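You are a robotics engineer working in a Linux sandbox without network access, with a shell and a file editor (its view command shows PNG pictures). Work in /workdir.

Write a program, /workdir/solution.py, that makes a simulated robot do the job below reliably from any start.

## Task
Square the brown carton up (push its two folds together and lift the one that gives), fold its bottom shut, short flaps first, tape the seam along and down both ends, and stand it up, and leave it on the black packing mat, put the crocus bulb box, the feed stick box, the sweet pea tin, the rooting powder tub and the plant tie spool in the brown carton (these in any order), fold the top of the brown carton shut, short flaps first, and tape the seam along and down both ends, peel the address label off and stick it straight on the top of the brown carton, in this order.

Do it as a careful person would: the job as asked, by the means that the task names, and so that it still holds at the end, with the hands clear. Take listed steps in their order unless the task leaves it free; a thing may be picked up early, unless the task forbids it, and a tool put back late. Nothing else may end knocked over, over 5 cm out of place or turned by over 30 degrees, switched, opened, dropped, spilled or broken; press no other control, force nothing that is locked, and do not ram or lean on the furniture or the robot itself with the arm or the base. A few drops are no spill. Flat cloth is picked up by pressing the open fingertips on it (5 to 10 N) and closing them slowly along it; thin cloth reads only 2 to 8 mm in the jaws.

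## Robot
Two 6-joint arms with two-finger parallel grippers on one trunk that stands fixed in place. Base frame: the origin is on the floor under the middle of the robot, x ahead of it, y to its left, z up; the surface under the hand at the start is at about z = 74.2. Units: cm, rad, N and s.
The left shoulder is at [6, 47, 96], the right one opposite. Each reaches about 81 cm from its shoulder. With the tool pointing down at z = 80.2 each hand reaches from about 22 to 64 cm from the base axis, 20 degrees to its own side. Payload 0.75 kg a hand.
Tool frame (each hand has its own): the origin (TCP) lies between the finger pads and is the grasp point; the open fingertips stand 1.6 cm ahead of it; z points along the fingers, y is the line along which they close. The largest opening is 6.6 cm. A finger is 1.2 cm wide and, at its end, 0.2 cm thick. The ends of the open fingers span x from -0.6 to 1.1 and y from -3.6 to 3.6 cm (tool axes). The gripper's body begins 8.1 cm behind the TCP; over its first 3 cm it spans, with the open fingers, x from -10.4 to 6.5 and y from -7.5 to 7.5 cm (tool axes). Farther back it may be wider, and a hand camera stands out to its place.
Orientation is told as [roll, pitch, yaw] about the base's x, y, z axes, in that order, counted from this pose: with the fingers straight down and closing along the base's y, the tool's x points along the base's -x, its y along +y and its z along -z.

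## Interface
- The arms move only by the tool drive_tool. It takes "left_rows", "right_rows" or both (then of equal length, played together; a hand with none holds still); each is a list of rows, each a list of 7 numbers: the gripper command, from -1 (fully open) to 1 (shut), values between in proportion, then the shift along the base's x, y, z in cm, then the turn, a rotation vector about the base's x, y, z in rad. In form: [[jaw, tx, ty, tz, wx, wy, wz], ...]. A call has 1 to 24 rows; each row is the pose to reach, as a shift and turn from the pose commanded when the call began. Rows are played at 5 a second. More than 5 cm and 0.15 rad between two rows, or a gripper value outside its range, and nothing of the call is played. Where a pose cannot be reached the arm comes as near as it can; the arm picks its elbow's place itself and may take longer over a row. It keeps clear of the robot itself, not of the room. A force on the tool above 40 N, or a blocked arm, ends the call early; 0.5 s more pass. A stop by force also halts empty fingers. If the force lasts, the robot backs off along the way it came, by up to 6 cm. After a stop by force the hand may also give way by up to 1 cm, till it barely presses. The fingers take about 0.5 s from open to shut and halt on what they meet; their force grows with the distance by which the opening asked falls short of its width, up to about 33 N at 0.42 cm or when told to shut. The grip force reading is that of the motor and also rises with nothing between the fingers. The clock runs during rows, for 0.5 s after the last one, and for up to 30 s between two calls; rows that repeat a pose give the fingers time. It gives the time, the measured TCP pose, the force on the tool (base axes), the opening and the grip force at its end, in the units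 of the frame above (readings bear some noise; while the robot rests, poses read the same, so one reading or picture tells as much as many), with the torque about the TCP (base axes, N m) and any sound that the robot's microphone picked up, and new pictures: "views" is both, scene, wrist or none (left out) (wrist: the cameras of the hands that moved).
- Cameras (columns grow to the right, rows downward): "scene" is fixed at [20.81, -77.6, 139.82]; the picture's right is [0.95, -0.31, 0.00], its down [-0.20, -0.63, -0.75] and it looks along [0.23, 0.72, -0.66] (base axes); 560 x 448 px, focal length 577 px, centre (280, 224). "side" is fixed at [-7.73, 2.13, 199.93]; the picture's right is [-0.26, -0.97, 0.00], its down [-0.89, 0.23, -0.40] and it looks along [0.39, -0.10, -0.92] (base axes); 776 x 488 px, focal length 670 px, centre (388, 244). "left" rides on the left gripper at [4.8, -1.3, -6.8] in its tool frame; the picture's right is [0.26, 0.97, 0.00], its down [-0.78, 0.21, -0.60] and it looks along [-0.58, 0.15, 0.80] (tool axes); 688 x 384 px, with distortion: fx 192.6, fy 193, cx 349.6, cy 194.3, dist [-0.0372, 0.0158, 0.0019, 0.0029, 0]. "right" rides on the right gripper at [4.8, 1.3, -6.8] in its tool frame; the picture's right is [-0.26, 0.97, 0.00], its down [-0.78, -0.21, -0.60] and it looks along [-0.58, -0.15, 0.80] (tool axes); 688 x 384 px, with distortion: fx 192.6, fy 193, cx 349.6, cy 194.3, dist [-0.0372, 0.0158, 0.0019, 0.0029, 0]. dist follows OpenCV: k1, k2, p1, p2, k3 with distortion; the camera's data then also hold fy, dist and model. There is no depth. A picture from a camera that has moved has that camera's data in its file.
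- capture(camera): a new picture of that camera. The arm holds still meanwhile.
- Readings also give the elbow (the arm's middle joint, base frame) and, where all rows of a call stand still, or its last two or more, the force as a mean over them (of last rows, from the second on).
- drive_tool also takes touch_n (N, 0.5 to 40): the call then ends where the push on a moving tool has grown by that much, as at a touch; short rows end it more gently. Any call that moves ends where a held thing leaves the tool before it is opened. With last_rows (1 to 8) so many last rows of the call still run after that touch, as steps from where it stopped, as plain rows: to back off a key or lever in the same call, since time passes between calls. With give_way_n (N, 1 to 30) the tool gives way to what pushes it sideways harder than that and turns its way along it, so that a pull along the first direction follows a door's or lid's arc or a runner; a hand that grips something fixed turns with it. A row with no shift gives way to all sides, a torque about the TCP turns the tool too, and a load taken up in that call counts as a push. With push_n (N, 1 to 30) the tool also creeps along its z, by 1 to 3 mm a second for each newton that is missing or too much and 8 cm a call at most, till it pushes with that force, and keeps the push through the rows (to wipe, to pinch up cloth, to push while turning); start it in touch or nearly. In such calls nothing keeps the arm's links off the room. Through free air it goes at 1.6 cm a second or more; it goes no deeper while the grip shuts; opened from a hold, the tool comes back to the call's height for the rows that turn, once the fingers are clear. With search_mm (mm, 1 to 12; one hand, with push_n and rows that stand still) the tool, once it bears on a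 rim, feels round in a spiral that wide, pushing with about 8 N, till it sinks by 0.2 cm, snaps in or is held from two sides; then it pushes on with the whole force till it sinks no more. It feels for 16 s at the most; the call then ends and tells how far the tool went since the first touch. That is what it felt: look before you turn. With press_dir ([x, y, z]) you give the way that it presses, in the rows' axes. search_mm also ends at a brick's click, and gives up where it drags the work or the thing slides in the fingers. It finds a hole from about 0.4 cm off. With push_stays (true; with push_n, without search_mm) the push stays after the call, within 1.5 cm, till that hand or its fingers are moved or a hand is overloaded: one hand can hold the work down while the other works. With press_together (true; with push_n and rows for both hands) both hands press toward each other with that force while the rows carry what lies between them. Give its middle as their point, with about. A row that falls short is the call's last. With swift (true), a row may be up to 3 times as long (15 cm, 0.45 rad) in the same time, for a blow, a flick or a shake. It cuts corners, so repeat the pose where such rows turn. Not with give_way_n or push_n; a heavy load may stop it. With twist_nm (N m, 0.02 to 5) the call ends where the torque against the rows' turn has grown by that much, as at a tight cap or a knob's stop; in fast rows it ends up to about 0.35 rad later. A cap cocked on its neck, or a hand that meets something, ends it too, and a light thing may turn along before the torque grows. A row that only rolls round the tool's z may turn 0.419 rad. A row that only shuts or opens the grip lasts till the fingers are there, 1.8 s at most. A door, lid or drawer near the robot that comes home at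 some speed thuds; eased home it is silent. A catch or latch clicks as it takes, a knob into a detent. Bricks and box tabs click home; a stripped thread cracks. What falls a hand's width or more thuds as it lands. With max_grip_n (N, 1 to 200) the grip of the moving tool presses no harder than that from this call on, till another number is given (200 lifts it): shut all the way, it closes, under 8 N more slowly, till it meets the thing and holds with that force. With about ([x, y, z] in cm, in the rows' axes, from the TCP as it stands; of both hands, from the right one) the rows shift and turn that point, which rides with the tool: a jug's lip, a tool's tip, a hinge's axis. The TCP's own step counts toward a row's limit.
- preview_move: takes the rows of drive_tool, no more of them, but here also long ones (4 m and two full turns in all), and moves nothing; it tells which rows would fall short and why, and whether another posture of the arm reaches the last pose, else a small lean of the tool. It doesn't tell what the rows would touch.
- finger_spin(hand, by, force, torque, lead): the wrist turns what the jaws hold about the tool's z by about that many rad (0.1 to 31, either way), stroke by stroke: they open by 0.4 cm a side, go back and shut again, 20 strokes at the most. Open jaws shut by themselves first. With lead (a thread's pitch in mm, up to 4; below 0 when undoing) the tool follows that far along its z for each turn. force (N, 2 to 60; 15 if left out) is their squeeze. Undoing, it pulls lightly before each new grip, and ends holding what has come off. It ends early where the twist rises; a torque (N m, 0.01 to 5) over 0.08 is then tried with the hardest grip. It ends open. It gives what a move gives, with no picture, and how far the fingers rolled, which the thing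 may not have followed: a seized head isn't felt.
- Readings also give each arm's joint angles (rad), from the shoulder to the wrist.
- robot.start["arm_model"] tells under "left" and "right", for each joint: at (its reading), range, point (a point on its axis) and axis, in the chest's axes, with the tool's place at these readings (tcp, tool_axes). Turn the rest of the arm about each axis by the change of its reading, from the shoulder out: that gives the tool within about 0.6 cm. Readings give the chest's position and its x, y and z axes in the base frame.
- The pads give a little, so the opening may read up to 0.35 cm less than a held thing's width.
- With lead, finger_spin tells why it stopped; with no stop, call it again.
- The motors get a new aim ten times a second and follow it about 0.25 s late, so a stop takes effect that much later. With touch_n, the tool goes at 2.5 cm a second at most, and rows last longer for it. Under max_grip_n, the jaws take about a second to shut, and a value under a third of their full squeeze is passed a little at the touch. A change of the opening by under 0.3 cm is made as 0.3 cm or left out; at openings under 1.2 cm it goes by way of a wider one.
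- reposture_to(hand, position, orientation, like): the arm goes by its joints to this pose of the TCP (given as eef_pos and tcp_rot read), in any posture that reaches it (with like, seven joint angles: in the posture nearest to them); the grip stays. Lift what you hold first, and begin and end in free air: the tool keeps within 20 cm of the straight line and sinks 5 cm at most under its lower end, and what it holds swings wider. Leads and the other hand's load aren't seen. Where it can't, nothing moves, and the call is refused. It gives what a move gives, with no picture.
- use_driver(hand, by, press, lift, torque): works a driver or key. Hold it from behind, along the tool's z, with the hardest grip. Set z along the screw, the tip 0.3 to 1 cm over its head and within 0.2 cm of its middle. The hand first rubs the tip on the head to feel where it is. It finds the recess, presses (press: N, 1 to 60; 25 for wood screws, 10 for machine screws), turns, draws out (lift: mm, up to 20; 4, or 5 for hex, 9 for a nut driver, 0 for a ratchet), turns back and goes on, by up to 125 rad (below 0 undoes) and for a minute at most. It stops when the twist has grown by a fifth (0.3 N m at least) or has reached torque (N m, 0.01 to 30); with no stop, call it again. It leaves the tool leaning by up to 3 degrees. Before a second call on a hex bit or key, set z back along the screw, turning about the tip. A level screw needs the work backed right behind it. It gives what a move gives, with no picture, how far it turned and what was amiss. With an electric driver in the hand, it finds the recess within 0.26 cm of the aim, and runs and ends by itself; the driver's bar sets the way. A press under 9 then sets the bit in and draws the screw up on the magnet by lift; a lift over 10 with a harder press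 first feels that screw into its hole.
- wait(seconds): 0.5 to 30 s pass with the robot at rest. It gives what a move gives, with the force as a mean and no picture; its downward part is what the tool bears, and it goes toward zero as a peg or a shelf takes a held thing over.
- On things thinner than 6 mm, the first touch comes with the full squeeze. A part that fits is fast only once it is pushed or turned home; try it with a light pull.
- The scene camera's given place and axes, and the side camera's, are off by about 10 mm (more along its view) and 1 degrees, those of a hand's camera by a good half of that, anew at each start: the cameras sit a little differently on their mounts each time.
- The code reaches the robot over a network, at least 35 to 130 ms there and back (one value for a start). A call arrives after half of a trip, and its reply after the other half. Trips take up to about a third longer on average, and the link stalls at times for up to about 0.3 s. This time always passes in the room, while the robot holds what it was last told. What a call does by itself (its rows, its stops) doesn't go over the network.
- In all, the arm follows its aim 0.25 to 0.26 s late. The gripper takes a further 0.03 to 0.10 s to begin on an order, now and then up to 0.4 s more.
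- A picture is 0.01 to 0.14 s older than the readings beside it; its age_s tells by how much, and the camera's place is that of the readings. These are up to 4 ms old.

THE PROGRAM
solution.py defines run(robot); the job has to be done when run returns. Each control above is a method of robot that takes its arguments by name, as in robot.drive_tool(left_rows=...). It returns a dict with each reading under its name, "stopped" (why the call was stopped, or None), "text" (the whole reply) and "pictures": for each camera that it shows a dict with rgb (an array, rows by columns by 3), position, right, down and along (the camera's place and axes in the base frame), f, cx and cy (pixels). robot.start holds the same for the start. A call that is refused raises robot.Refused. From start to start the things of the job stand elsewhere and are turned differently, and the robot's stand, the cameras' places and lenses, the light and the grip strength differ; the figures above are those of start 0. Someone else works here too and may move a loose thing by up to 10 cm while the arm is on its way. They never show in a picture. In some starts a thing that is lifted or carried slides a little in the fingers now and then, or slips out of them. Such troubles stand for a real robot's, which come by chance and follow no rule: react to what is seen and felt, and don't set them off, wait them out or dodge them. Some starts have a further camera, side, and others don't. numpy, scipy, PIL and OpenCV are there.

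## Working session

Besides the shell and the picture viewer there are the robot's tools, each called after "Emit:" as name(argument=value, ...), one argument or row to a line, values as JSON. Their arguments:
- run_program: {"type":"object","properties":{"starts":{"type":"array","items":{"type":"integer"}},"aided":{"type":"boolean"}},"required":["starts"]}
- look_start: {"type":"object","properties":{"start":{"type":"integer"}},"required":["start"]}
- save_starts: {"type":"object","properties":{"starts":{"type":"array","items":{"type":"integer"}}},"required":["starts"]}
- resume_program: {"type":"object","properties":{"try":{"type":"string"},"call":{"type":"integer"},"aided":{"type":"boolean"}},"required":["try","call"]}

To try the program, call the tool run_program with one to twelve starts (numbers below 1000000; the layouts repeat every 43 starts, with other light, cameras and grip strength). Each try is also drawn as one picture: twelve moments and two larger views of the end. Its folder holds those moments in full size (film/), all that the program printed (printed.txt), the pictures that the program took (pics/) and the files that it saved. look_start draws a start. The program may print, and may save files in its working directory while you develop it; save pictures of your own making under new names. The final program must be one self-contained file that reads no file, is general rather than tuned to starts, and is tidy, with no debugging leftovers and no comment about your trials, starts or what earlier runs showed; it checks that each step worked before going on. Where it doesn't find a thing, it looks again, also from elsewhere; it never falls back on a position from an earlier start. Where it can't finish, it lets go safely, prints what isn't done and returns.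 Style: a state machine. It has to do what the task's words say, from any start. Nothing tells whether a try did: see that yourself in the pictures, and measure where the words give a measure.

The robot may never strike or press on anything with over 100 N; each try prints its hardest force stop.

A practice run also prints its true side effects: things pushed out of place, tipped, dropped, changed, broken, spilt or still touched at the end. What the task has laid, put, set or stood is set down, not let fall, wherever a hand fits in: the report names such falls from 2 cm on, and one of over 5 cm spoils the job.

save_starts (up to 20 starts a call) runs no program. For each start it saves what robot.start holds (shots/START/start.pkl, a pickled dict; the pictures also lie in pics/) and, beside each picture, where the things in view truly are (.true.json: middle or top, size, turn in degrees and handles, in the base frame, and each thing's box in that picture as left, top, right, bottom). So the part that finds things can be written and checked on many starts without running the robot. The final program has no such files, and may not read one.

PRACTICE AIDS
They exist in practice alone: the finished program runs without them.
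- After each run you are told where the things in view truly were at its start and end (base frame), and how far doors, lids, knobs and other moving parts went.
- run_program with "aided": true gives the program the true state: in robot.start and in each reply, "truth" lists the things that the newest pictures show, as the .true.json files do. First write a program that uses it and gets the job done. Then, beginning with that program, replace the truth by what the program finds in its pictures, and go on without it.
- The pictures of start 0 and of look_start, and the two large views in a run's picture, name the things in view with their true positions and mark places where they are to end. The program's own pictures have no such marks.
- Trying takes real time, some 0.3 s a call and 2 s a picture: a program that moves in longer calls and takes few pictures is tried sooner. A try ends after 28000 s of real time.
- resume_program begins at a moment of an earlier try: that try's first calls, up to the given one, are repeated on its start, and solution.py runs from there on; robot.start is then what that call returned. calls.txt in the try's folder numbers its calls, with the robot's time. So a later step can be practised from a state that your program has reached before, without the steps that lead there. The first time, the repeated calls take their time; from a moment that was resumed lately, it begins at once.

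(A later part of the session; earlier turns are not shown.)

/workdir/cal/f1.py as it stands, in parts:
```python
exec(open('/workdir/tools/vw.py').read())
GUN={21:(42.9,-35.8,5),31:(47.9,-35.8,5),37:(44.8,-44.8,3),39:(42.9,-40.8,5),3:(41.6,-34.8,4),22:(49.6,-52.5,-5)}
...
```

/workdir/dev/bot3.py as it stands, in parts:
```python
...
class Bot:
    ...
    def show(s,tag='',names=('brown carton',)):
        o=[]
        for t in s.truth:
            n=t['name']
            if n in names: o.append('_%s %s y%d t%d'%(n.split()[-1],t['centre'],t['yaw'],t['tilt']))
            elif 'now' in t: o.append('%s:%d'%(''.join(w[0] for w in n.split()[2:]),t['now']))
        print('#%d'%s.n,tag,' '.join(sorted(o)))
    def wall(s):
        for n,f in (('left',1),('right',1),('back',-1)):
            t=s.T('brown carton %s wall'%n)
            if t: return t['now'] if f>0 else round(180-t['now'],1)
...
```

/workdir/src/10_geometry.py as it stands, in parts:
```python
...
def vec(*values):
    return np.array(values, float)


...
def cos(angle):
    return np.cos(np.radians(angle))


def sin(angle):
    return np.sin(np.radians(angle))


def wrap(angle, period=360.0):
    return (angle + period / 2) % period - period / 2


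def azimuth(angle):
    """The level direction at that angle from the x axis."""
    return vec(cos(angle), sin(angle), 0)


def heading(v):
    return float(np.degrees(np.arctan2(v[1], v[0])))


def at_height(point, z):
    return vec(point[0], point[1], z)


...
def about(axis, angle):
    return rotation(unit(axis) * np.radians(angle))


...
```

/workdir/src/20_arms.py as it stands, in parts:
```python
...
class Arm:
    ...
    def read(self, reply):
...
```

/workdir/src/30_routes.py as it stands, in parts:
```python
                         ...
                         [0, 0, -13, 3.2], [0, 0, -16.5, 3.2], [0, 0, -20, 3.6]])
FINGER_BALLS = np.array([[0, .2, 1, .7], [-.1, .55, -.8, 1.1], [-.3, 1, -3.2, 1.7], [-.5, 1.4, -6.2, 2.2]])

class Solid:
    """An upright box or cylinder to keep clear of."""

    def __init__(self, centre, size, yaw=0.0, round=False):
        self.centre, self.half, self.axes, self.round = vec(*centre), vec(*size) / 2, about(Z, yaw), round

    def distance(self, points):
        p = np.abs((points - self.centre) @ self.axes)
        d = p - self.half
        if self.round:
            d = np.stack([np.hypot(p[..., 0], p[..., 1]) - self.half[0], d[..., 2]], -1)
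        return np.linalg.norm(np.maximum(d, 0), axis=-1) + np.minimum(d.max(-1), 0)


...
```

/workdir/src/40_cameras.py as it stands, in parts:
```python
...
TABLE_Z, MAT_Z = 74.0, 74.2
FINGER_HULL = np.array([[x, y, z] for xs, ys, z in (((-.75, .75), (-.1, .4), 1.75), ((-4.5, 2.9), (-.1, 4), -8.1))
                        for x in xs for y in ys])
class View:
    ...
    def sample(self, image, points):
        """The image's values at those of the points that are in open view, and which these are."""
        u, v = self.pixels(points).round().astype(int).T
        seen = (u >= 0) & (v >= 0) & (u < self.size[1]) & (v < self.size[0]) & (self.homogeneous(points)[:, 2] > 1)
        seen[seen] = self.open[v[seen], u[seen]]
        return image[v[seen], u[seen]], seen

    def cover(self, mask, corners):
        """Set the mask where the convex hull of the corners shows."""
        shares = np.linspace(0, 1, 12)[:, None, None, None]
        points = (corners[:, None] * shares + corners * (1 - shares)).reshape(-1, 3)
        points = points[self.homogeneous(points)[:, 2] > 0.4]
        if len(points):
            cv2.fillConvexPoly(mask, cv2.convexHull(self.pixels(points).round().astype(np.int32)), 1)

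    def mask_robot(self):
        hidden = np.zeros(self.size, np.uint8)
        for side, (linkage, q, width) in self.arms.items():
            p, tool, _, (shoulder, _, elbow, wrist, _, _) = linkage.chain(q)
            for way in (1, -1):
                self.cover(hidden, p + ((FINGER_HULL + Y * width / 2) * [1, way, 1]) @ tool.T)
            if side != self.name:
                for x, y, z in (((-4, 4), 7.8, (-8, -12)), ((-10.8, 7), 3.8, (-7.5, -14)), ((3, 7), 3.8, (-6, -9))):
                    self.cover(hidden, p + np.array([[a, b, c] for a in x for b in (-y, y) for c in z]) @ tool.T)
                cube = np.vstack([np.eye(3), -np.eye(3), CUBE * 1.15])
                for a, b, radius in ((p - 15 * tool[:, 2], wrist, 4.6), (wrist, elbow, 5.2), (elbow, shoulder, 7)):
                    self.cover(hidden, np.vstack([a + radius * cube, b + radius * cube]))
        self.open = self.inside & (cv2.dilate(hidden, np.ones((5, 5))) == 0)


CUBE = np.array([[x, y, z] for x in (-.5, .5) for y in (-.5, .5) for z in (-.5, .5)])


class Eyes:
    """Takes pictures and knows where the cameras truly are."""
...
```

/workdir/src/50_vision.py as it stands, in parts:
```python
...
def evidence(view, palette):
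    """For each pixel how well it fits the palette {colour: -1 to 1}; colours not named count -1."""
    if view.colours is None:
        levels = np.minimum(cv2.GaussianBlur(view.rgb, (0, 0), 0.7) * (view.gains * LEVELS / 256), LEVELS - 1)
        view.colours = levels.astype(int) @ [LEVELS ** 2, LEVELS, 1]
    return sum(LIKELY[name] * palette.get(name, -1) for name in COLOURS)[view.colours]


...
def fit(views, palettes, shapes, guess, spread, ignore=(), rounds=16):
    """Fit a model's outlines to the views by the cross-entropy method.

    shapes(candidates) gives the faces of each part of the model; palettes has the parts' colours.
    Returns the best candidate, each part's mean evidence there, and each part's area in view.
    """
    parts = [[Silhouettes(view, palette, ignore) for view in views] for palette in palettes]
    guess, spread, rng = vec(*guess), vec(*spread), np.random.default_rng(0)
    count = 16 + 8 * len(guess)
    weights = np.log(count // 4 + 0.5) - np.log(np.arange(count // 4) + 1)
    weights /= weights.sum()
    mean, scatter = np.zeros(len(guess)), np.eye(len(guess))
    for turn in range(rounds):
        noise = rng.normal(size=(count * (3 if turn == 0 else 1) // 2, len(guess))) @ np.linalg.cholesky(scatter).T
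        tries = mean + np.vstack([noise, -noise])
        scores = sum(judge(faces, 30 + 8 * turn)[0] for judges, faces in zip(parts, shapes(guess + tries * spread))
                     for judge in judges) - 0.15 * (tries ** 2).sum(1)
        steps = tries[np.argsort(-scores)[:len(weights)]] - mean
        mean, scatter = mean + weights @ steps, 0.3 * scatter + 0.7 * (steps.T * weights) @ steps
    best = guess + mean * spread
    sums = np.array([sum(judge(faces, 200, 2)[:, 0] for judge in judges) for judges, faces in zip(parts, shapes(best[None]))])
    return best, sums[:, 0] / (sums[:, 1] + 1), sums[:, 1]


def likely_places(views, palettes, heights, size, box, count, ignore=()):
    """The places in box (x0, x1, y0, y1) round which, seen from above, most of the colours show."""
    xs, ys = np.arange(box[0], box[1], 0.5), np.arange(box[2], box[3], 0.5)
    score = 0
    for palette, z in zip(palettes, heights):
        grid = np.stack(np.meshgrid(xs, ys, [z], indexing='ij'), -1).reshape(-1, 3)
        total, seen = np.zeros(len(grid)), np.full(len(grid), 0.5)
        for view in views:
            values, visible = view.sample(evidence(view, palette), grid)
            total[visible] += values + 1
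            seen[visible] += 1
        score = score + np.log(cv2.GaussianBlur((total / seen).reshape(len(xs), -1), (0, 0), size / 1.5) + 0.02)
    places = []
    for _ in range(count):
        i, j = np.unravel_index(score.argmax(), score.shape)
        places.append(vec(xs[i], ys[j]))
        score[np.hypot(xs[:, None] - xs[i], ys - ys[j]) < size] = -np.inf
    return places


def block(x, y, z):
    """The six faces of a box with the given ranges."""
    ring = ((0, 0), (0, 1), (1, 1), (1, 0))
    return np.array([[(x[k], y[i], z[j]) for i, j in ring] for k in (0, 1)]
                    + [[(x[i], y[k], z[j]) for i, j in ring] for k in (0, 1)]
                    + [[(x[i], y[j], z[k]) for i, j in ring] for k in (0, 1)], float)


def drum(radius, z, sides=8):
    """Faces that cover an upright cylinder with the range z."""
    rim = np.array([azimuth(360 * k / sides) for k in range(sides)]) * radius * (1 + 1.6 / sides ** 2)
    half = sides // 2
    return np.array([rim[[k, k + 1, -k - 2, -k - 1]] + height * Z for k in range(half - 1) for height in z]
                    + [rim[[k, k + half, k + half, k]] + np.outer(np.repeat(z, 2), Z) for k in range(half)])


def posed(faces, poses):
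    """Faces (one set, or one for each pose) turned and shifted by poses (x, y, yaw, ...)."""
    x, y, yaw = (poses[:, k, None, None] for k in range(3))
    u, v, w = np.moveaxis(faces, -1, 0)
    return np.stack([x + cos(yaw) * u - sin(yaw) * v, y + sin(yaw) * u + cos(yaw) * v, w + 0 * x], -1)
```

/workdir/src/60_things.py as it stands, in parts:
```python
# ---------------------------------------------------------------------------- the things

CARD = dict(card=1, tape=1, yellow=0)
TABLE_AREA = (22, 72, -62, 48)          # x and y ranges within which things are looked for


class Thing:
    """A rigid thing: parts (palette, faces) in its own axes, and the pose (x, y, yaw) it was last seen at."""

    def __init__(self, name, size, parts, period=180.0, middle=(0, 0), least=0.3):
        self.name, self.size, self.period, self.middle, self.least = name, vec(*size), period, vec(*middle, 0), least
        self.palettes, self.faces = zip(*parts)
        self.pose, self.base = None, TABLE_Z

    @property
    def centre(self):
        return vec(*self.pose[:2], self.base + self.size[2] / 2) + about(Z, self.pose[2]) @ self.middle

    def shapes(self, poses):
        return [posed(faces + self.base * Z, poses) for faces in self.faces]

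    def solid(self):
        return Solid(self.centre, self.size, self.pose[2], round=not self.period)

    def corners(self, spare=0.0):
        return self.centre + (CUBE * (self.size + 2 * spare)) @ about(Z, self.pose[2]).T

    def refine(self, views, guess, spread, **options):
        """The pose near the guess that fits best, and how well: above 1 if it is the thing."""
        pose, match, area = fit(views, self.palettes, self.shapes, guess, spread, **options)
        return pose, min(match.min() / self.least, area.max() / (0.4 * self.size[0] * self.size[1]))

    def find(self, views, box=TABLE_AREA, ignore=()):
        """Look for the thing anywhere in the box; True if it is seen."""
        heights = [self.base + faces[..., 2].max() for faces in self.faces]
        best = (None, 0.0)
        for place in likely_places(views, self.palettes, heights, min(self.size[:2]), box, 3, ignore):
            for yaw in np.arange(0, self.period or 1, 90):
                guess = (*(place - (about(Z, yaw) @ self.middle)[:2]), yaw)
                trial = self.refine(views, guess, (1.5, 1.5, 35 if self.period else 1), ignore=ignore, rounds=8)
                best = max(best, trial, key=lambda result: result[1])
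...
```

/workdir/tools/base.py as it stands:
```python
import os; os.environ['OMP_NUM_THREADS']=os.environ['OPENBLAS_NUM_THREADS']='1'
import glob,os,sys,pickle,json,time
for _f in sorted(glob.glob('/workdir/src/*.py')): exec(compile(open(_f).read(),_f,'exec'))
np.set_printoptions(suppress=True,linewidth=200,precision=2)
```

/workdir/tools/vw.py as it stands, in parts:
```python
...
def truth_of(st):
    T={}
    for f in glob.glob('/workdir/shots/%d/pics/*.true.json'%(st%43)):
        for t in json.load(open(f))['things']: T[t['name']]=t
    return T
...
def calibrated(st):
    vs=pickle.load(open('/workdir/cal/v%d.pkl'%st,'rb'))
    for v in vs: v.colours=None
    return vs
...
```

View /workdir/tmp/a.png

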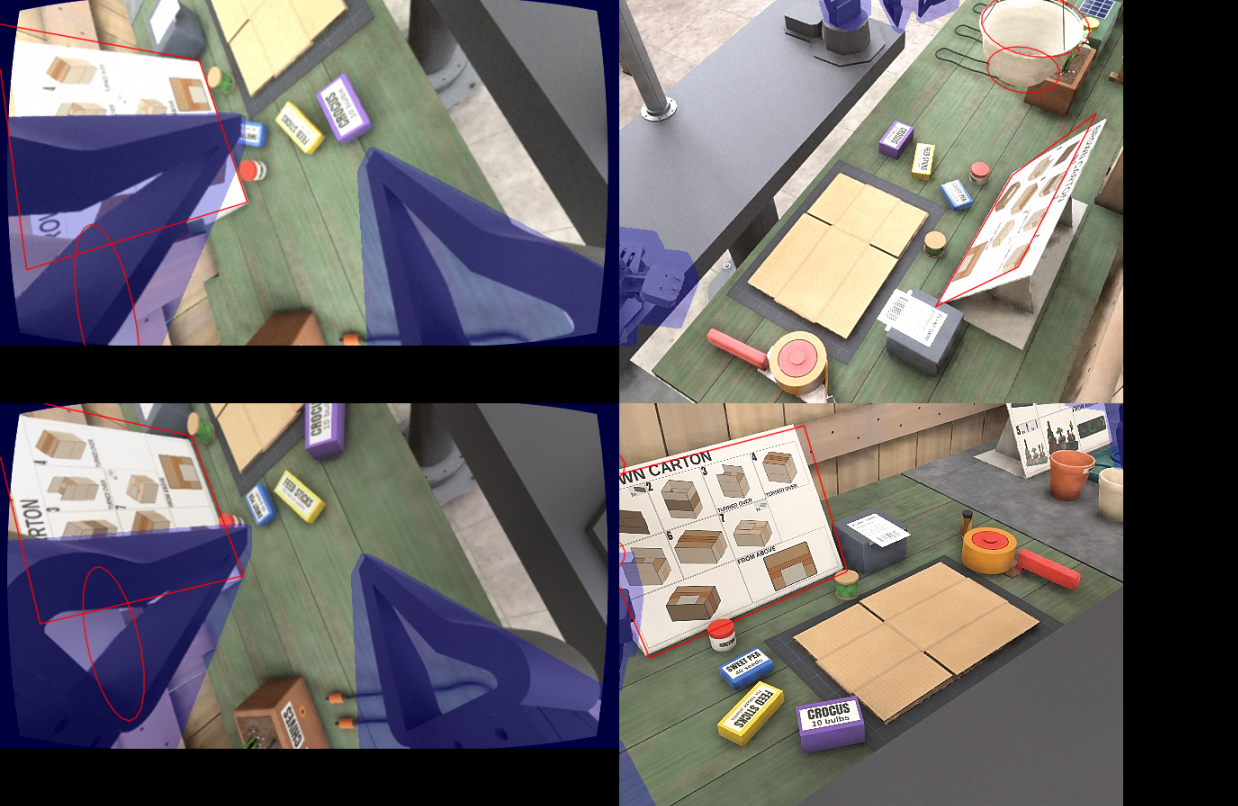

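```bash
cd /workdir; grep -n "def show" -A22 dev/bot3.py; grep -n "def wall" -A8 dev/bot3.py; grep -n "def T(" -B1 -A5 dev/bot3.py; grep -n "def snap" -A10 dev/bot3.py; python3 -c "
import json;d=json.load(open('shots/21/pics/000_side.true.json'))
for t in d['things']:
    if 'carton' in t['name'] and ('left' in t['name'] or t['name']=='brown carton') or 'gun' in t['name']: print(t)"; tail -12 runs/054_start21/printed.txt | cut -c1-250
```

```text
128:    def show(s,tag='',names=('brown carton',)):
129-        o=[]
130-        for t in s.truth:
131-            n=t['name']
132-            if n in names: o.append('_%s %s y%d t%d'%(n.split()[-1],t['centre'],t['yaw'],t['tilt']))
133-            elif 'now' in t: o.append('%s:%d'%(''.join(w[0] for w in n.split()[2:]),t['now']))
134-        print('#%d'%s.n,tag,' '.join(sorted(o)))
135-    def wall(s):
136-        for n,f in (('left',1),('right',1),('back',-1)):
137-            t=s.T('brown carton %s wall'%n)
138-            if t: return t['now'] if f>0 else round(180-t['now'],1)
139-    def feel(s,a,d,most,off=TIP,step=0.3,lag=0.25):
140-        d=unit(d)
141-        for i in range(int(most/step+0.5)):
142-            s.rel(a,d*step,off=off,free=False)
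143-            if (a.want(off)-a.at(off))@d>lag: return True
144-        return False
135:    def wall(s):
136-        for n,f in (('left',1),('right',1),('back',-1)):
137-            t=s.T('brown carton %s wall'%n)
138-            if t: return t['now'] if f>0 else round(180-t['now'],1)
139-    def feel(s,a,d,most,off=TIP,step=0.3,lag=0.25):
140-        d=unit(d)
141-        for i in range(int(most/step+0.5)):
142-            s.rel(a,d*step,off=off,free=False)
143-            if (a.want(off)-a.at(off))@d>lag: return True
124-    def wait(s,t): s.keep(); s.take(s.r.wait(seconds=t))
125:    def T(s,name):
126-        for t in s.truth:
127-            if t['name']==name: return t
128-    def show(s,tag='',names=('brown carton',)):
129-        o=[]
130-        for t in s.truth:
122:    def snap(s,*cams):
123-        for c in cams: s.keep(); s.take(s.r.capture(camera=c))
124-    def wait(s,t): s.keep(); s.take(s.r.wait(seconds=t))
125-    def T(s,name):
126-        for t in s.truth:
127-            if t['name']==name: return t
128-    def show(s,tag='',names=('brown carton',)):
129-        o=[]
130-        for t in s.truth:
131-            n=t['name']
132-            if n in names: o.append('_%s %s y%d t%d'%(n.split()[-1],t['centre'],t['yaw'],t['tilt']))
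{'name': 'brown carton', 'centre': [38.5, 0.5, 74.4], 'size': [22.0, 10.1, 0.4], 'yaw': -90.0, 'tilt': 0, 'foot_top_z': [74.2, 74.5]}
{'name': 'brown carton left wall', 'centre': [38.5, 4.0, 75.0], 'moves': 'turns', 'axis': [-1.0, 0.0, 0.0], 'pivot': [38.5, -3.5, 75.1], 'now': 2.0, 'shut_open': [90.0, 0.0], 'box': [360, 210, 461, 299]}
{'name': 'brown carton left bottom flap', 'centre': [30.0, 4.0, 75.0], 'handles': [[27.0, 1.6, 75.1]], 'moves': 'turns', 'axis': [0.0, -1.0, 0.03], 'pivot': [33.8, 4.0, 75.0], 'now': 0.0, 'shut_open': [90.0, 0.0], 'box': [390, 254, 483, 335]}
{'name': 'brown carton left top flap', 'centre': [47.0, 4.0, 75.0], 'handles': [[50.0, 4.0, 75.0]], 'moves': 'turns', 'axis': [0.0, 1.0, -0.03], 'pivot': [43.2, 4.0, 75.0], 'now': 0.0, 'shut_open': [90.0, 0.0], 'box': [340, 177, 431, 252]}
[37.65 -9.9  91.8 ] [ 0.69 -0.72 -0.  ]
#124 right at [ 57.46 -39.56  81.74] err [ 0.02  0.04 -0.26] [-0.  1. -0.] F [-1.3  0.7 -7.2] w 2.17
([53.1, -26.0, 100.4], 134.0, 90, [[53.3, -26.2, 109.9]]) [ 48.42 -21.02  87.83] ['brown carton', 'crocus bulb box', 'brown carton inside', 'feed stick box', 'sweet pea tin', 'rooting powder tub', 'plant tie spool', 'address label', 'brown carton rig
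```

```bash
cd /workdir; for r in runs/0[01]*; do if grep -q "squeeze" $r/solution.py 2>/dev/null; then echo $r $(wc -l < $r/calls.txt); fi; done; f=$(grep -l "squeeze" runs/01*/solution.py | head -1); for r in runs/011* runs/012* runs/013*; do echo == $r; head -30 $r/printed.txt | cut -c1-170; done
```

```text
== runs/011_start21
  STOP stopped in row 2 (left hand): the force on the tool passed its limit at 40 N (the readings are 
(21, 11, 0) [39.22 12.62 76.27] [-0.5 -0.6  5.4] [ 38.4  -26.28  75.92] [ 1.8 -0.1 -0.9]
[(1, 2.0, 0), (0, 2.0, 0), (0, 2.0, 0), (0, 2.0, 0)]
(28, 18, 0) [41.06 13.07 76.16] [-11.4  24.7  15.9] [ 38.2  -25.99  75.82] [-13.1 -21.   14.2]
[(0, 2.0, -17), (1, 2.0, -15), (1, 2.0, -15), (3, 2.0, -16)]
(14, 4, 0) [41.46 11.59 76.11] [-15.5  26.3  17.7] [ 38.17 -26.88  75.77] [-13.2 -21.8  14.5]
[(0, 2.0, -19), (1, 2.0, -16), (1, 2.0, -16), (2, 2.0, -16)]
(28, 4, 0) [41.86 11.3  76.18] [-6.9 23.8 14. ] [ 37.85 -27.65  75.83] [-15.8 -25.3  18.6]
[(0, 2.0, -23), (0, 2.0, -19), (1, 2.0, -19), (3, 2.0, -19)]
(21, 11, 0.8) [40.97  6.79 76.24] [-7.  10.7  6.5] [ 38.16 -23.54  77.13] [-5.3 -4.4  3. ]
[(0, 2.0, -1), (0, 2.0, -1), (0, 2.0, -1), (0, 2.0, -2)]
== runs/012_start21
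#5 left at [30.22 -3.16 77.53] err [ 0.22  0.34 -0.07] [ 0. -0.  0.] F [-1.3 10.   4.2] w 6.59
  ++ {'left hand out of reach, approached as far as the arm can': "row 1 (row 1: the arm would meet the robot's body; short by 1.0 cm and 0.017 rad)"}
#8 left at [27.18 -5.37 77.51] err [0.68 0.63 0.21] [ 0. -1.  0.] F [-1.6  9.3  6.3] w 6.57
#11 left at [26.8   8.66 77.44] err [0.3  0.66 0.14] [ 0. -1.  1.] F [0.6 2.9 1.2] w 6.59
#15 left at [34.33 12.37 77.27] err [ 0.33  0.37 -0.03] [-0.  0. -0.] F [0.5 1.3 2.8] w 6.59
#20 right at [ 32.08 -24.04  77.53] err [ 0.08 -0.04 -0.07] [ 0.  0. -0.] F [1.2 1.  3.4] w 6.59
#23 right at [ 20.19 -23.82  85.22] err [0.19 0.18 0.22] [ 0. -0.  0.] F [ 2.4  1.1 -2.9] w 6.59
== runs/013_start21
25 -25 every row is in reach
22 -25 right hand would fall short: row 8, 9 (row 8: the arm would meet the robot's body; short by 0.8 cm and 0.0 rad; no clear posture reaches the last pose
18 -25 right hand would fall short: row 1, 2, 3, 4, 5, 6, 7, 8, 9 (row 1: the arm would meet the robot's body; short by 1.5 cm and 0.0 rad; no clear posture 
25 -5 every row is in reach
22 -5 right hand would fall short: row 8, 9 (row 8: the arm would meet the robot's body; short by 0.7 cm and 0.0 rad; no clear posture reaches the last pose
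18 -5 right hand would fall short: row 1, 2, 3, 4, 5, 6, 7, 8, 9 (row 1: the arm would meet the robot's body; short by 2.0 cm and 0.0 rad; no clear posture 
lean 34 every row is in reach
lean 30 right hand would fall short: row 9 (row 9: the arm would meet the robot's body; short by 0.5 cm and 0.0 rad; another posture of the arm reaches the la
lean 26 right hand would fall short: row 3, 4, 5, 6, 7, 8, 9 (row 3: the arm would meet the robot's body; short by 1.0 cm and 0.0 rad; no clear posture reache
#6 left at [38.58  7.78 76.81] err [-0.13  0.53  2.69] [ 0. -0.  0.] F [ 0.  -0.1  1.1] w 0.0
#7 left at [38.72  7.58 76.75] err [ 0.14 -0.2   1.44] [-1. -0.  0.] F [-6.2  8.3 15.7] w 0.0
  ++ {'right hand out of reach, approached as far as the arm can': "row 2 (row 2: the arm would meet the robot's body; short by 2.5 cm and 0.0 rad)"}
  ++ {'right hand out of reach, approached as far as the arm can': "row 1 (row 1: the arm would meet the robot's body; short by 3.2 cm and 0.017 rad)"}
  ++ {'right hand out of reach, approached as far as the arm can': "row 1 (row 1: the arm would meet the robot's body; short by 3.3 cm and 0.017 rad)"}
#11 right at [ 24.07 -13.98  79.55] err [0.07 0.02 3.25] [ 1. -0.  0.] F [1.6 1.2 2.1] w 3.31
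#12 right at [ 24.45 -14.29  79.31] err [-2.38 -0.21  9.55] [ 2. -0.  1.] F [ 0.1 -0.5  0.3] w 3.31
#14 right at [ 24.61 -14.26  79.3 ] err [-0.34  0.03 -0.01] [0. 0. 0.] F [-0.4 -1.9  1.6] w 3.31
#15  _carton [38.8, 0.1, 74.4] y-90 t0 bbf:0 bw:178 fbf:0 ftf:0 lbf:0 ltf:0 lw:2
#16  _carton [38.8, 0.1, 74.4] y-90 t0 bbf:0 bw:178 fbf:0 ftf:0 lbf:0 ltf:0 lw:2
#17  _carton [38.8, 0.1, 74.4] y-90 t0 bbf:0 bw:178 fbf:0 ftf:0 lbf:0 ltf:0 lw:2
#18  _carton [38.8, 0.1, 74.4] y-90 t0 bbf:0 bw:178 fbf:0 ftf:0 lbf:0 ltf:0 lw:2
```

```bash
cd /workdir; for r in runs/0[12]*; do if grep -q "2.5\*Z+0.1\*u\|def pop" $r/solution.py 2>/dev/null; then echo -n "$r "; fi; done; echo; f=$(grep -l "2.5\*Z+0.1\*u" runs/0*/solution.py | head -2); for g in $f; do r=$(dirname $g); echo == $r; head -32 $r/printed.txt | cut -c1-170; done
```

```text
runs/023_start21 runs/024_start21 runs/025_start21 runs/026_start21 runs/027_start21 runs/028_start21 
== runs/023_start21
z0 [74.27 74.21]
(0.37, 0.87) [0.4  0.96] [0.4  0.67] gap 37.2 [-4.9  7.3  5.3] [-4.7 -6.9  1.3]
[(4, 2.0, 19, -14), (4, 2.3, 20, -15), (2, 6.5, 22, -16)] 36.96 33.42
released 2.0
(0.37, 0.65) [0.4  0.67] [0.43 0.66] gap 37.19 [-0.5  3.6  2.8] [-6.1 -8.8  3.8]
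[(4, 2.0, 16, -14), (4, 2.0, 18, -14), (4, 2.0, 19, -16)] 37.05 33.42
released 2.0
(0.37, 1.05) [0.42 1.06] [0.42 1.04] gap 37.19 [-8.   9.5  6.8] [-7.3 -9.5  4.1]
[(4, 2.0, 19, -14), (4, 2.0, 20, -15), (4, 2.0, 20, -17)] 36.94 33.42
released 2.0
(0.37, 0.4) [0.41 0.4 ] [0.38 0.28] gap 37.15 [-7.3  8.   6.6] [-6.5 -6.8  1.9]
[(4, 2.0, 18, -14), (4, 2.0, 19, -16), (4, 2.0, 21, -16)] 36.96 33.42
released 2.0
(0.55, 0.87) [0.42 0.78] [0.43 0.8 ] gap 37.16 [-6.4  7.3  3. ] [-6.1 -7.7  2. ]
[(4, 2.0, 18, -14), (4, 2.0, 18, -14), (4, 2.2, 18, -16)] 36.97 33.42
released 2.0
(0.37, 0.87) [0.38 0.8 ] [0.4  0.85] gap 37.16 [-7.4  7.7  5.9] [ -6.9 -10.4   3.6]
[(4, 2.1, 18, -15), (4, 2.5, 18, -15), (2, 8.4, 17, -15)] 36.87 33.5
released 2.0
== runs/024_start21
2.0 37.01 [-6.8  9.7  6.3] [-0.7 -4.3 -5. ]
2.0 37.0 [-7.3 11.2  6.5] [-0.9 -6.6 -2.9]
2.0 37.02 [-8.6 12.7  8.5] [ 1.9 -5.3 -1.6]
2.0 37.01 [-8.9 14.1 10.2] [ 5.  -4.5 -4.6]
2.0 36.99 [-8.4 16.5 11.3] [-1.1 -9.7 -4.5]
2.0 36.98 [-7.4 17.2 11.7] [ -5.5 -12.5   1. ]
2.0 36.98 [-9.8 20.7 12. ] [ -6.1 -13.6   1.7]
2.0 36.96 [-9.7 21.6 14.9] [ -6.3 -15.1   0.5]
9.6 36.87 [-5. 18. 10.] [ -6.1 -15.9   2.1]
25 14.2 [38.9, 0.7, 75.1] 4 [ 0.41 -0.88 -0.29] [-7.4  8.7  7.1] [-1.8 -7.2 -3.1]
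50 44.0 [39.2, 1.3, 74.7] 2 [ 0.52 -0.48 -0.18] [ 3.7 -0.6  0.4] [-2.5 -6.6 -1.4]
50 55.4 [39.6, 0.4, 75.5] 6 [ 0.48 -0.56 -0.12] [ 0.9  8.5 -0.2] [-3.1 -8.8  2.7]
90 96.3 [39.2, 1.3, 76.0] 9 [ 0.47 -0.17 -0.02] [ 5.4 -4.4 -6.3] [-6.  -9.3  1.1]
80 85.4 [39.2, 1.3, 76.0] 9 [ 0.41 -0.35 -0.21] [ 5.7 -2.7 -5.2] [6.6 5.8 0.7]
70 75.4 [39.1, 1.3, 76.0] 8 [ 0.3  -0.22 -0.24] [ 4.4 -2.8 -5.4] [ 6.7  6.2 -1.9]
60 64.6 [39.0, 1.3, 76.1] 8 [ 0.26 -0.22 -0.15] [ 3.8 -2.2 -4.7] [ 6.7  6.  -1.4]
50 36.0 [39.0, 1.4, 76.0] 8 [ 0.2  -0.11 -0.02] [ 4.3 -3.  -5.2] [ 6.8  5.6 -1.3]
```

```bash
cd /workdir; python3 - <<'E'
def edit(f):
    global s,fn
    fn=f; s=open(f).read()
def rep(a,b):
    global s
    assert s.count(a)==1,(s.count(a),a)
    s=s.replace(a,b); open(fn,'w').write(s)
edit('src/30_routes.py')
rep('''    """An upright box or cylinder to keep clear of."""

    def __init__(self, centre, size, yaw=0.0, round=False):
        self.centre, self.half, self.axes, self.round = vec(*centre), vec(*size) / 2, about(Z, yaw), round
''','''    """A box or cylinder to keep clear of."""

    def __init__(self, centre, size, axes=np.eye(3), round=False):
        self.centre, self.half, self.axes, self.round = vec(*centre), vec(*size) / 2, axes, round

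    def corners(self, spare=0.0):
        return self.centre + (2 * CUBE * (self.half + spare)) @ self.axes.T
''')
rep('''FINGER_BALLS = np.array(''','''CUBE = np.array([[x, y, z] for x in (-.5, .5) for y in (-.5, .5) for z in (-.5, .5)])
FINGER_BALLS = np.array(''')
edit('src/40_cameras.py')
rep('''CUBE = np.array([[x, y, z] for x in (-.5, .5) for y in (-.5, .5) for z in (-.5, .5)])


''','')
edit('src/50_vision.py')
rep("Returns the best candidate, each part's mean evidence there, and each part's area in view.",
    "Returns the best candidate, by how much each part then stands out (0 to 1), and its area in view.")
rep('''    sums = np.array([sum(judge(faces, 200, 2)[:, 0] for judge in judges) for judges, faces in zip(parts, shapes(best[None]))])
    return best, sums[:, 0] / (sums[:, 1] + 1), sums[:, 1]
''','''    contrasts, areas = [], []
    for judges, faces in zip(parts, shapes(best[None])):
        grown = np.concatenate([faces + 1.2 * azimuth(angle) for angle in range(0, 360, 60)], 1)
        inner, outer = (sum(judge(outline, 200, 2)[:, 0] for judge in judges) for outline in (faces, grown))
        contrasts.append((inner[0] / (inner[1] + 1) - (outer[0] - inner[0]) / (outer[1] - inner[1] + 1)) / 2)
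        areas.append(inner[1])
    return best, np.array(contrasts), np.array(areas)
''')
rep('''size, box, count, ignore=()):
    """The places in box (x0, x1, y0, y1) round which, seen from above, most of the colours show."""''','''size, box, taken, count):
    """The free places in box (x0, x1, y0, y1) round which, seen from above, most of the colours show."""''')
rep('''            values, visible = view.sample(evidence(view, palette), grid)
            total[visible] += values + 1
            seen[visible] += 1
''','''            values, visible = view.sample(evidence(view, {max(palette, key=palette.get): 1}), grid)
            total[visible] += values + 1
            seen[visible] += 1
        for solid in taken:
            total[solid.distance(grid * [1, 1, 0] + solid.centre * Z) < 0.5] = 0
''')
open('src/60_things.py','w').write('''# ---------------------------------------------------------------------------- the things

CARD = dict(card=1, tape=1, yellow=0)


class Thing:
    """A thing made of parts (palette, faces in its own axes), and the pose (x, y, yaw) it was last seen at."""

    slack = (8,)                        # degrees of doubt in its angles for each cm in its place

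    def __init__(self, name, size, parts, period=180.0, middle=(0, 0), least=0.4):
        self.name, self.size, self.period, self.middle, self.least = name, vec(*size), period, vec(*middle, 0), least
        self.palettes, self.faces = zip(*parts)
        self.pose, self.base = None, TABLE_Z

    @property
    def axes(self):
        return about(Z, self.pose[2])

    @property
    def centre(self):
        return vec(*self.pose[:2], self.base + self.size[2] / 2) + self.axes @ self.middle

    def shapes(self, poses):
        return [posed(faces + self.base * Z, poses) for faces in self.faces]

    def solid(self):
        return Solid(self.centre, self.size, self.axes, round=not self.period)

    def refine(self, views, guess, spread, **options):
        """The pose near the guess that fits best, and how well: above 1 if it is the thing."""
        pose, contrasts, areas = fit(views, self.palettes, self.shapes, guess, spread * vec(1, 1, *self.slack), **options)
        return pose, min(contrasts.min() / self.least, areas.max() / (0.4 * self.size[0] * self.size[1]))

    def track(self, views, guess=None, spread=1.0, **options):
        """Look for the thing near a guess, by default where it was; True if it is seen there."""
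        pose, quality = self.refine(views, self.pose if guess is None else guess, spread, **options)
        if quality > 1:
            self.pose = pose
        return quality > 1

    def find(self, views, box, taken=()):
        """Look for the thing anywhere in the box (x0, x1, y0, y1), except on the taken solids."""
        heights = [self.base + faces[..., 2].max() for faces in self.faces]
        best = (None, 0.0)
        for place in likely_places(views, self.palettes, heights, min(self.size[:2]), box, taken, 3):
            for yaw in np.arange(0, self.period or 1, 60):
                trial = self.refine(views, (*(place - about(Z, yaw)[:2] @ self.middle), yaw), 2, rounds=8)
                best = max(best, trial, key=lambda result: result[1])
            if best[1] > 1.3:
                break
        return best[1] > 0.5 and self.track(views, (*best[0][:2], wrap(best[0][2], self.period or 1)), 0.6)


def printed_box(name, colour, size):
    faces = block((-size[0] / 2, size[0] / 2), (-size[1] / 2, size[1] / 2), (0, size[2]))
    return Thing(name, size, [({colour: 1, 'pale': 0.3, 'dark': 0}, faces)])


def goods():
    """What goes into the carton, in the order of packing."""
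    return [printed_box('feed stick box', 'yellow', (10, 4.5, 2.4)),
            printed_box('crocus bulb box', 'purple', (9, 5.5, 4)),
            printed_box('sweet pea tin', 'blue', (7.5, 5, 2.2)),
            Thing('rooting powder tub', (4.4, 4.4, 4), [(dict(red=1), drum(2.2, (3.2, 4)))], period=0),
            Thing('plant tie spool', (4.5, 4.5, 4), [(dict(card=1), drum(2.25, (3.7, 4))),
                                                     (dict(twine=1, card=0), drum(2.0, (0.3, 3.7)))], period=0, least=0.25)]


def tape_gun():
    """The gun lies on its side; its origin is the roller and its handle points along -x."""
    red = np.concatenate([block((-29.2, -16.3), (2.55, 4.55), (1.5, 4.45)), drum(3.6, (5.3, 5.5), 12) + [-10.3, 6.35, 0]])
    return Thing('tape gun', (31, 14, 5.6), [(dict(red=1), red)], period=360, middle=(-14, 5), least=0.5)


def packing_mat():
    return Thing('mat', (30, 44, 0.2), [(dict(dark=1, card=0.3), block((-15, 15), (-22, 22), (0, 0.2))[5:])], least=0.3)


def address_label():
    faces = block((-5.7, 5.7), (-3.8, 3.8), (0, 7.5))[5:]
    return Thing('label', (11.4, 7.6, 7.5), [(dict(pale=1, dark=-0.6), faces)])


def flat_carton():
    """Its x runs from the bottom flaps to the top flaps; its two folds lie at the ends of y."""
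    faces = np.concatenate([block((-12.55, 12.55), (-18.2, 18.2), (0.2, 1.1)), block((-5, 5), (-18.6, 18.6), (0.2, 1.1))])
    return Thing('carton', (25, 37, 1.3), [(CARD, faces)], least=0.6)


class Tube(Thing):
    """The carton on its front wall. Its pose is that wall's, and the angle at which the end walls rise."""

    slack = (3, 6)

    def __init__(self):
        super().__init__('carton', (25, 30, 16), [(CARD, None)], least=0.55)

    def shapes(self, poses):
        rise = 15.35 * (np.outer(sin(poses[:, 3]), Z) - np.outer(cos(poses[:, 3]), Y))
        ring = np.stack([0 * rise + 11.2 * Y, 0 * rise - 11.2 * Y, rise - 11.2 * Y, rise + 11.2 * Y], 1) + (MAT_Z + 0.2) * Z
        ahead = np.roll(ring, 1, 1)
        return [posed(np.stack([ring - 12.55 * X, ring + 12.55 * X, ahead + 12.55 * X, ahead - 12.55 * X], 2), poses)]

    @property
    def back_wall(self):
        return vec(*self.pose[:2], MAT_Z + 0.2) + self.axes @ (15.35 * vec(0, -cos(self.pose[3]), sin(self.pose[3])))

    def solid(self):
        return Solid(at_height((self.back_wall[:2] + self.pose[:2]) / 2, 82), (25, 23 + 15 * abs(cos(self.pose[3])), 16), self.axes)


HALF_LENGTH, HALF_WIDTH, FLAP = 11.35, 7.85, 7.5
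UPRIGHT_RIM, UPTURNED_RIM = 84.6, 91.8


class Carton(Thing):
    """The carton as it stands. Its pose also has its skew and how far its four upper flaps lean in.

    Its own axes are e along the seam, n across it, and z; the flaps are those at +e, -e, +n and -n.
    """

    slack = (3, 3, 8, 8, 10, 10)

    def __init__(self, rim, pose):
        super().__init__('carton', (2 * HALF_LENGTH, 2 * HALF_WIDTH, rim - TABLE_Z), [(CARD, None)], least=0.5)
        self.rim, self.pose = rim, vec(*pose)

    @property
    def e(self):
        return azimuth(self.pose[2])

    @property
    def n(self):
        return azimuth(self.pose[2] + 90)

    @property
    def flaps(self):
        return self.pose[4:]

    def at(self, s=0.0, n=0.0, up=0.0):
        """A point told from the middle of the rim."""
        return vec(*self.pose[:2], self.rim + up) + s * self.e + n * self.n

    def shapes(self, poses):
        body = block((-HALF_LENGTH, HALF_LENGTH), (-HALF_WIDTH, HALF_WIDTH), (MAT_Z + 0.1, self.rim))
        faces = list(np.repeat(body[:4 if self.rim == UPTURNED_RIM else 5, None], len(poses), 1))
        for angle, out, far, half, up in zip(poses[:, 4:].T, (X, -X, Y, -Y), (11.25, 11.25, 7.75, 7.75),
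                                             (7.15, 7.15, 10.65, 10.65), (0, 0, 0.35, 0.35)):
            ends = out * far + (self.rim + up) * Z + np.outer([1, -1, -1, 1], np.cross(Z, out)) * half
            faces.append(ends + (np.outer(cos(angle), Z) - np.outer(sin(angle), out))[:, None] * vec(0, 0, FLAP, FLAP)[:, None])
        faces = np.stack(faces, 1)
        faces[..., 0] += faces[..., 1] * sin(poses[:, 3, None, None])
        return [posed(faces, poses)]

    def solid(self):
        points = (self.shapes(self.pose[None])[0].reshape(-1, 3) - self.at()) @ self.axes
        low, high = points.min(0), points.max(0)
        return Solid(self.at() + self.axes @ (low + high) / 2, high - low, self.axes)


''')
E
cat > tmp/a.py <<'E'
exec(open('/workdir/tools/vw.py').read())
_r=Thing.refine
def rf(s,*a,**k):
    p,q=_r(s,*a,**k); s.q=q; return p,q
Thing.refine=rf
for st in map(int,sys.argv[1:]):
    vs=calibrated(st); T=truth_of(st); vs=[vs[k] for k in (0,1,2,3,8,9,12,13,16)]; t0=time.time(); o=[]
    c,g,m,l=flat_carton(),tape_gun(),packing_mat(),address_label(); G=goods()
    c.find(vs,(22,62,-45,20)); m.slack=(0.5,); m.track(vs,(*c.pose[:2],0),5,rounds=20); x,y=m.pose[:2]
    g.find(vs,(22,72,y-42,y-10)); l.find(vs,(x+12,x+34,y-26,y-4))
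    for th in G: th.find(vs,(22,x+24,y-40,y+60),[c.solid(),g.solid(),Solid(l.centre,(18,14,8),l.axes)])
    for th in [m,c,g,l]+G: o.append('%s %s q%.1f'%(th.name[:5],None if th.pose is None else th.pose.round(1),th.q))
    print(st,*o,'%.0fs'%(time.time()-t0))
E
python3 tmp/a.py 21 31 37 > tmp/o1 & python3 tmp/a.py 39 3 22; wait; cat tmp/o1
```

```text
21 mat [38.3 -6.7  0.2] q1.3 carto [38.2 -6.9  0.3] q1.5 tape  [ 57.  -39.7   5.1] q1.8 label [ 60.9 -16.8   0.3] q1.7 feed  [ 42.   24.9 -70.5] q1.6 crocu [ 32.9  27.3 -88.2] q1.7 sweet [ 53.8  19.4 -36.4] q1.7 rooti [55.7 27.5  0.4] q2.1 plant [56.   3.5 -4.5] q2.1 15s
31 mat [43.  -6.5  0.2] q1.2 carto [43.4 -6.8  0.1] q1.4 tape  [ 62.  -39.7   4.6] q1.9 label [ 66.3 -16.8  -0.3] q1.6 feed  [61.3  7.8 83.5] q1.3 crocu [ 33.6  31.7 -77.1] q1.5 sweet [ 53.5  21.9 -87.6] q1.6 rooti [60.5 -4.3  0.6] q2.3 plant [62.1 22.2  0.9] q2.1 16s
37 mat [ 39.  -11.6  -0.4] q1.3 carto [ 37.2 -17.8  -2.8] q1.4 tape  [ 58.9 -49.5   2.5] q1.7 label [ 58.4 -24.   -0.5] q1.6 feed  [ 41.3  17.9 -88.6] q1.5 crocu [39.  30.1 52.1] q1.6 sweet [55.8 24.8 87.2] q1.6 rooti [50.8 13.7 -0.2] q2.2 plant [ 55.3 -10.4  -3.8] q2.2 14sTraceback (most recent call last):
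  File "/workdir/tmp/a.py", line 9, in <module>
    c.find(vs,(22,62,-45,20)); m.slack=(0.5,); m.track(vs,(*c.pose[:2],0),5,rounds=20); x,y=m.pose[:2]
                                                                                            ~~~~~~^^^^
TypeError: 'NoneType' object is not subscriptable
```

```bash
cd /workdir; cat > tools/ed.py <<'E'
def edit(f):
    global s,fn
    fn='/workdir/'+f; s=open(fn).read()
def rep(a,b,count=1):
    global s
    assert s.count(a)==count,(s.count(a),a)
    s=s.replace(a,b); open(fn,'w').write(s)
def cut(a,b,new):
    "replace from a up to (not including) b"
    global s
    assert s.count(a)==1,(s.count(a),a)
    i=s.index(a); j=s.index(b,i+len(a)) if b else len(s)
    s=s[:i]+new+s[j:]; open(fn,'w').write(s)
E
python3 - <<'E'
exec(open('/workdir/tools/ed.py').read())
edit('src/40_cameras.py')
rep('''        hidden = np.zeros(self.size, np.uint8)
        for side,''','''        hidden = np.zeros(self.size, np.uint8)
        self.cover(hidden, STAND.corners())
        for side,''')
rep('''FINGER_HULL =''','''STAND = Solid((0, 0, 76), (41, 120, 12))
FINGER_HULL =''')
edit('src/60_things.py')
rep('''    return Thing('mat', (30, 44, 0.2), [(dict(dark=1, card=0.3), block((-15, 15), (-22, 22), (0, 0.2))[5:])], least=0.3)
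''','''    mat = Thing('mat', (30, 44, 0.2), [(dict(dark=1, card=0.3), block((-15, 15), (-22, 22), (0, 0.2))[5:])], least=0.2)
    mat.slack = (0.5,)
    return mat
''')
edit('tools/vw.py')
rep("v.colours=None","v.colours=None; v.mask_robot()")
E
python3 tmp/a.py 22 > tmp/o1 & python3 tmp/a.py 39 3; wait; cat tmp/o1
```

```text
39 mat [ 39.5 -12.1   0.4] q1.3 carto [ 39.1 -11.7   0.6] q1.4 tape  [ 57.8 -44.7   4.7] q1.8 label [ 62.1 -21.7   0.2] q1.8 feed  [ 40.3  20.9 -67.7] q1.6 crocu [30.5 13.5 64.7] q1.3 sweet [ 49.3  16.8 -86.9] q1.7 rooti [58.2 16.4  0.8] q2.2 plant [56.8 -9.3 -0.7] q2.3 16s
3 mat [38.9 -7.3 -0.1] q2.1 carto [33.2 -7.2 11.3] q1.4 tape  [ 55.7 -39.8   3.2] q1.8 label [ 65.8 -19.4 -10.1] q1.7 feed  [33.8 36.1  8.4] q1.5 crocu [ 35.2  18.9 -77.2] q1.4 sweet [47.9 27.7 17.2] q1.6 rooti [57.9  8.4 -2.8] q2.2 plant [56.3 -9.8 -3. ] q2.2 14s
22 mat [ 44.  -21.6  -0.1] q1.9 carto [ 41.2 -25.9  13.8] q1.5 tape  [ 63.4 -59.   -5.6] q1.5 label [ 69.  -32.4  -6.8] q1.5 feed  [ 44.    9.5 -79.6] q1.6 crocu [ 35.5   5.4 -73. ] q1.3 sweet [41.9 22.  10.4] q1.7 rooti [55.6 11.2 -1.3] q2.2 plant [64.1 11.6 -0.7] q2.1 14s
```

```bash
cd /workdir; cat >> tools/vw.py <<'E'
def layout(st):
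    T=truth_of(st); m=T['black packing mat']['top']; o=dict(mat=vec(m[0],m[1],0))
    if 'brown carton' in T: c=T['brown carton']; yaw=wrap(c['yaw']+90,180); p=vec(*c['centre'])-7.5*azimuth(yaw+90)
    else:
        c=T.get('brown carton left wall'); k=11
        if not c: c=T['brown carton back wall']; k=-7.5
        yaw=wrap(heading(c['axis']),180); p=vec(*c['centre'])-k*azimuth(yaw+90)
    o['carton']=vec(p[0],p[1],yaw)
    for g in goods():
        t=T.get(g.name)
        if t: o[g.name]=vec(*t['centre'][:2],wrap(t['yaw'],180) if g.period else 0)
    l=T.get('address label')
    if l: o['label']=vec(*l['centre'][:2],wrap(l['yaw']+90,180))
    return o
E
cat > tmp/lay.py <<'E'
exec(open('/workdir/tools/vw.py').read())
for st in range(11,40):
    if st==25: continue
    o=layout(st); print('%2d'%st,'|'.join('%s %.0f %.0f%s'%(n[:2],p[0],p[1],' %.0f'%p[2] if p[2] else '') for n,p in o.items()))
E
python3 tmp/lay.py
```

```text
11 ma 38 -7|ca 36 -9 16|fe 42 19 -14|cr 33 30 -66|sw 56 31 73|ro 58 21|pl 56 10|la 64 -21 3
12 ma 44 -17|ca 38 -22 -8|fe 44 19 -71|cr 33 10 -1|sw 51 7 -36|ro 60 10|pl 61 -9|la 63 -28
13 ma 44 -2|ca 42 -12 16|fe 51 31 59|cr 32 25 86|sw 34 41 73|ro 62 26|pl 62 15|la 70 -16 8
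14 ma 44 -17|ca 44 -17|fe 45 12 -87|cr 32 19 65|sw 53 8 63|ro 64 -11|pl 62 15|la 66 -27
15 ma 44 -12|ca 43 -15 3|fe 46 24 -76|cr 33 23 -69|sw 55 21 81|ro 62 9|pl 44 12|la 65 -23 -16
16 ma 44 -7|ca 38 -5 -3|fe 45 27 79|cr 32 22 86|sw 55 27 -14|ro 62 16|pl 60 -5|la 64 -19 -11
17 ma 44 -22|ca 44 -22|fe 45 17 74|cr 36 7 -87|sw 60 11 23|ro 37 16|pl 48 6|la 66 -32
18 ma 44 -17|ca 38 -23 3|fe 54 16 -87|cr 38 21 -90|sw 33 8 76|ro 63 12|pl 60 -6|la 70 -31 -1
19 ma 38 -22|ca 38 -22|fe 42 13 29|cr 38 3 -5|sw 55 10 48|ro 58 -14|pl 50 2|la 62 -32
20 ma 44 -17|ca 44 -21 12|fe 44 15 -80|cr 33 12 79|sw 53 11 -16|ro 62 15|pl 61 -7|la 67 -27 3
21 ma 38 -7|ca 38 -7|fe 42 25 -70|cr 33 27 -89|sw 54 19 -37|ro 57 27|pl 56 3|la 62 -17
22 ma 44 -22|ca 41 -26 13|fe 44 9 -80|cr 35 5 -73|sw 42 22 11|ro 56 11|pl 64 11|la 69 -32 -7
23 ma 38 -12|ca 36 -14 12|fe 45 19 14|cr 31 19 30|sw 57 17 -12|ro 58 -3|pl 57 6|la 66 -24 -4
24 ma 38 -12|ca 35 -14 -20|fe 30 17 -48|cr 38 27 -1|sw 43 13 11|ro 55 15|pl 57 7|la 62 -22 4
26 ma 38 -7|ca 32 -13 1|fe 41 21 -88|cr 32 24 87|sw 49 19 -86|ro 42 30|pl 58 14|la 62 -19
27 ma 44 -17|ca 41 -22 19|fe 50 13 82|cr 36 16 -67|sw 51 26 -5|ro 62 -13|pl 62 -4|la 65 -28 -12
28 ma 44 -17|ca 44 -17|fe 44 9 -64|cr 32 20 -69|sw 57 16 -88|ro 60 4|pl 62 -13|la 66 -27
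29 ma 38 -12|ca 38 -12|fe 46 27 78|cr 30 13 -5|sw 33 25 -45|ro 57 12|pl 56 -9|la 62 -22
30 ma 44 -7|ca 37 -7 2|fe 44 36 24|cr 34 22 69|sw 60 17 -67|ro 48 18|pl 61 -7|la 70 -22 9
31 ma 44 -7|ca 44 -7|fe 62 7 82|cr 34 31 -77|sw 54 22 -87|ro 61 -5|pl 62 22|la 66 -17
32 ma 44 -12|ca 44 -12|fe 34 26 5|cr 35 14 -50|sw 58 20 74|ro 45 23|pl 52 12|la 66 -22
33 ma 38 -7|ca 33 -17 3|fe 39 24 -78|cr 30 33 -86|sw 49 22 61|ro 58 9|pl 55 -6|la 58 -17 -6
34 ma 38 -12|ca 38 -12|fe 40 18 -87|cr 48 16 -87|sw 58 19 7|ro 59 -6|pl 57 5|la 62 -22
35 ma 38 -17|ca 38 -17|fe 40 19 -59|cr 29 16 -85|sw 56 16 17|ro 38 8|pl 52 8|la 62 -27
36 ma 44 -12|ca 36 -11 9|fe 53 25 -72|cr 35 15 -23|sw 51 13 -89|ro 60 -12|pl 61 -4|la 65 -24 11
37 ma 38 -12|ca 37 -18 -3|fe 41 18 -88|cr 38 30 53|sw 55 25 88|ro 51 14|pl 55 -10|la 58 -24
38 ma 38 -7|ca 38 -7|fe 40 32 -86|cr 42 19 -13|sw 57 1 62|ro 51 30|pl 55 10|la 62 -17
39 ma 38 -12|ca 38 -12|fe 40 21 -68|cr 30 13 63|sw 49 16 -87|ro 58 16|pl 56 -10|la 62 -22
```

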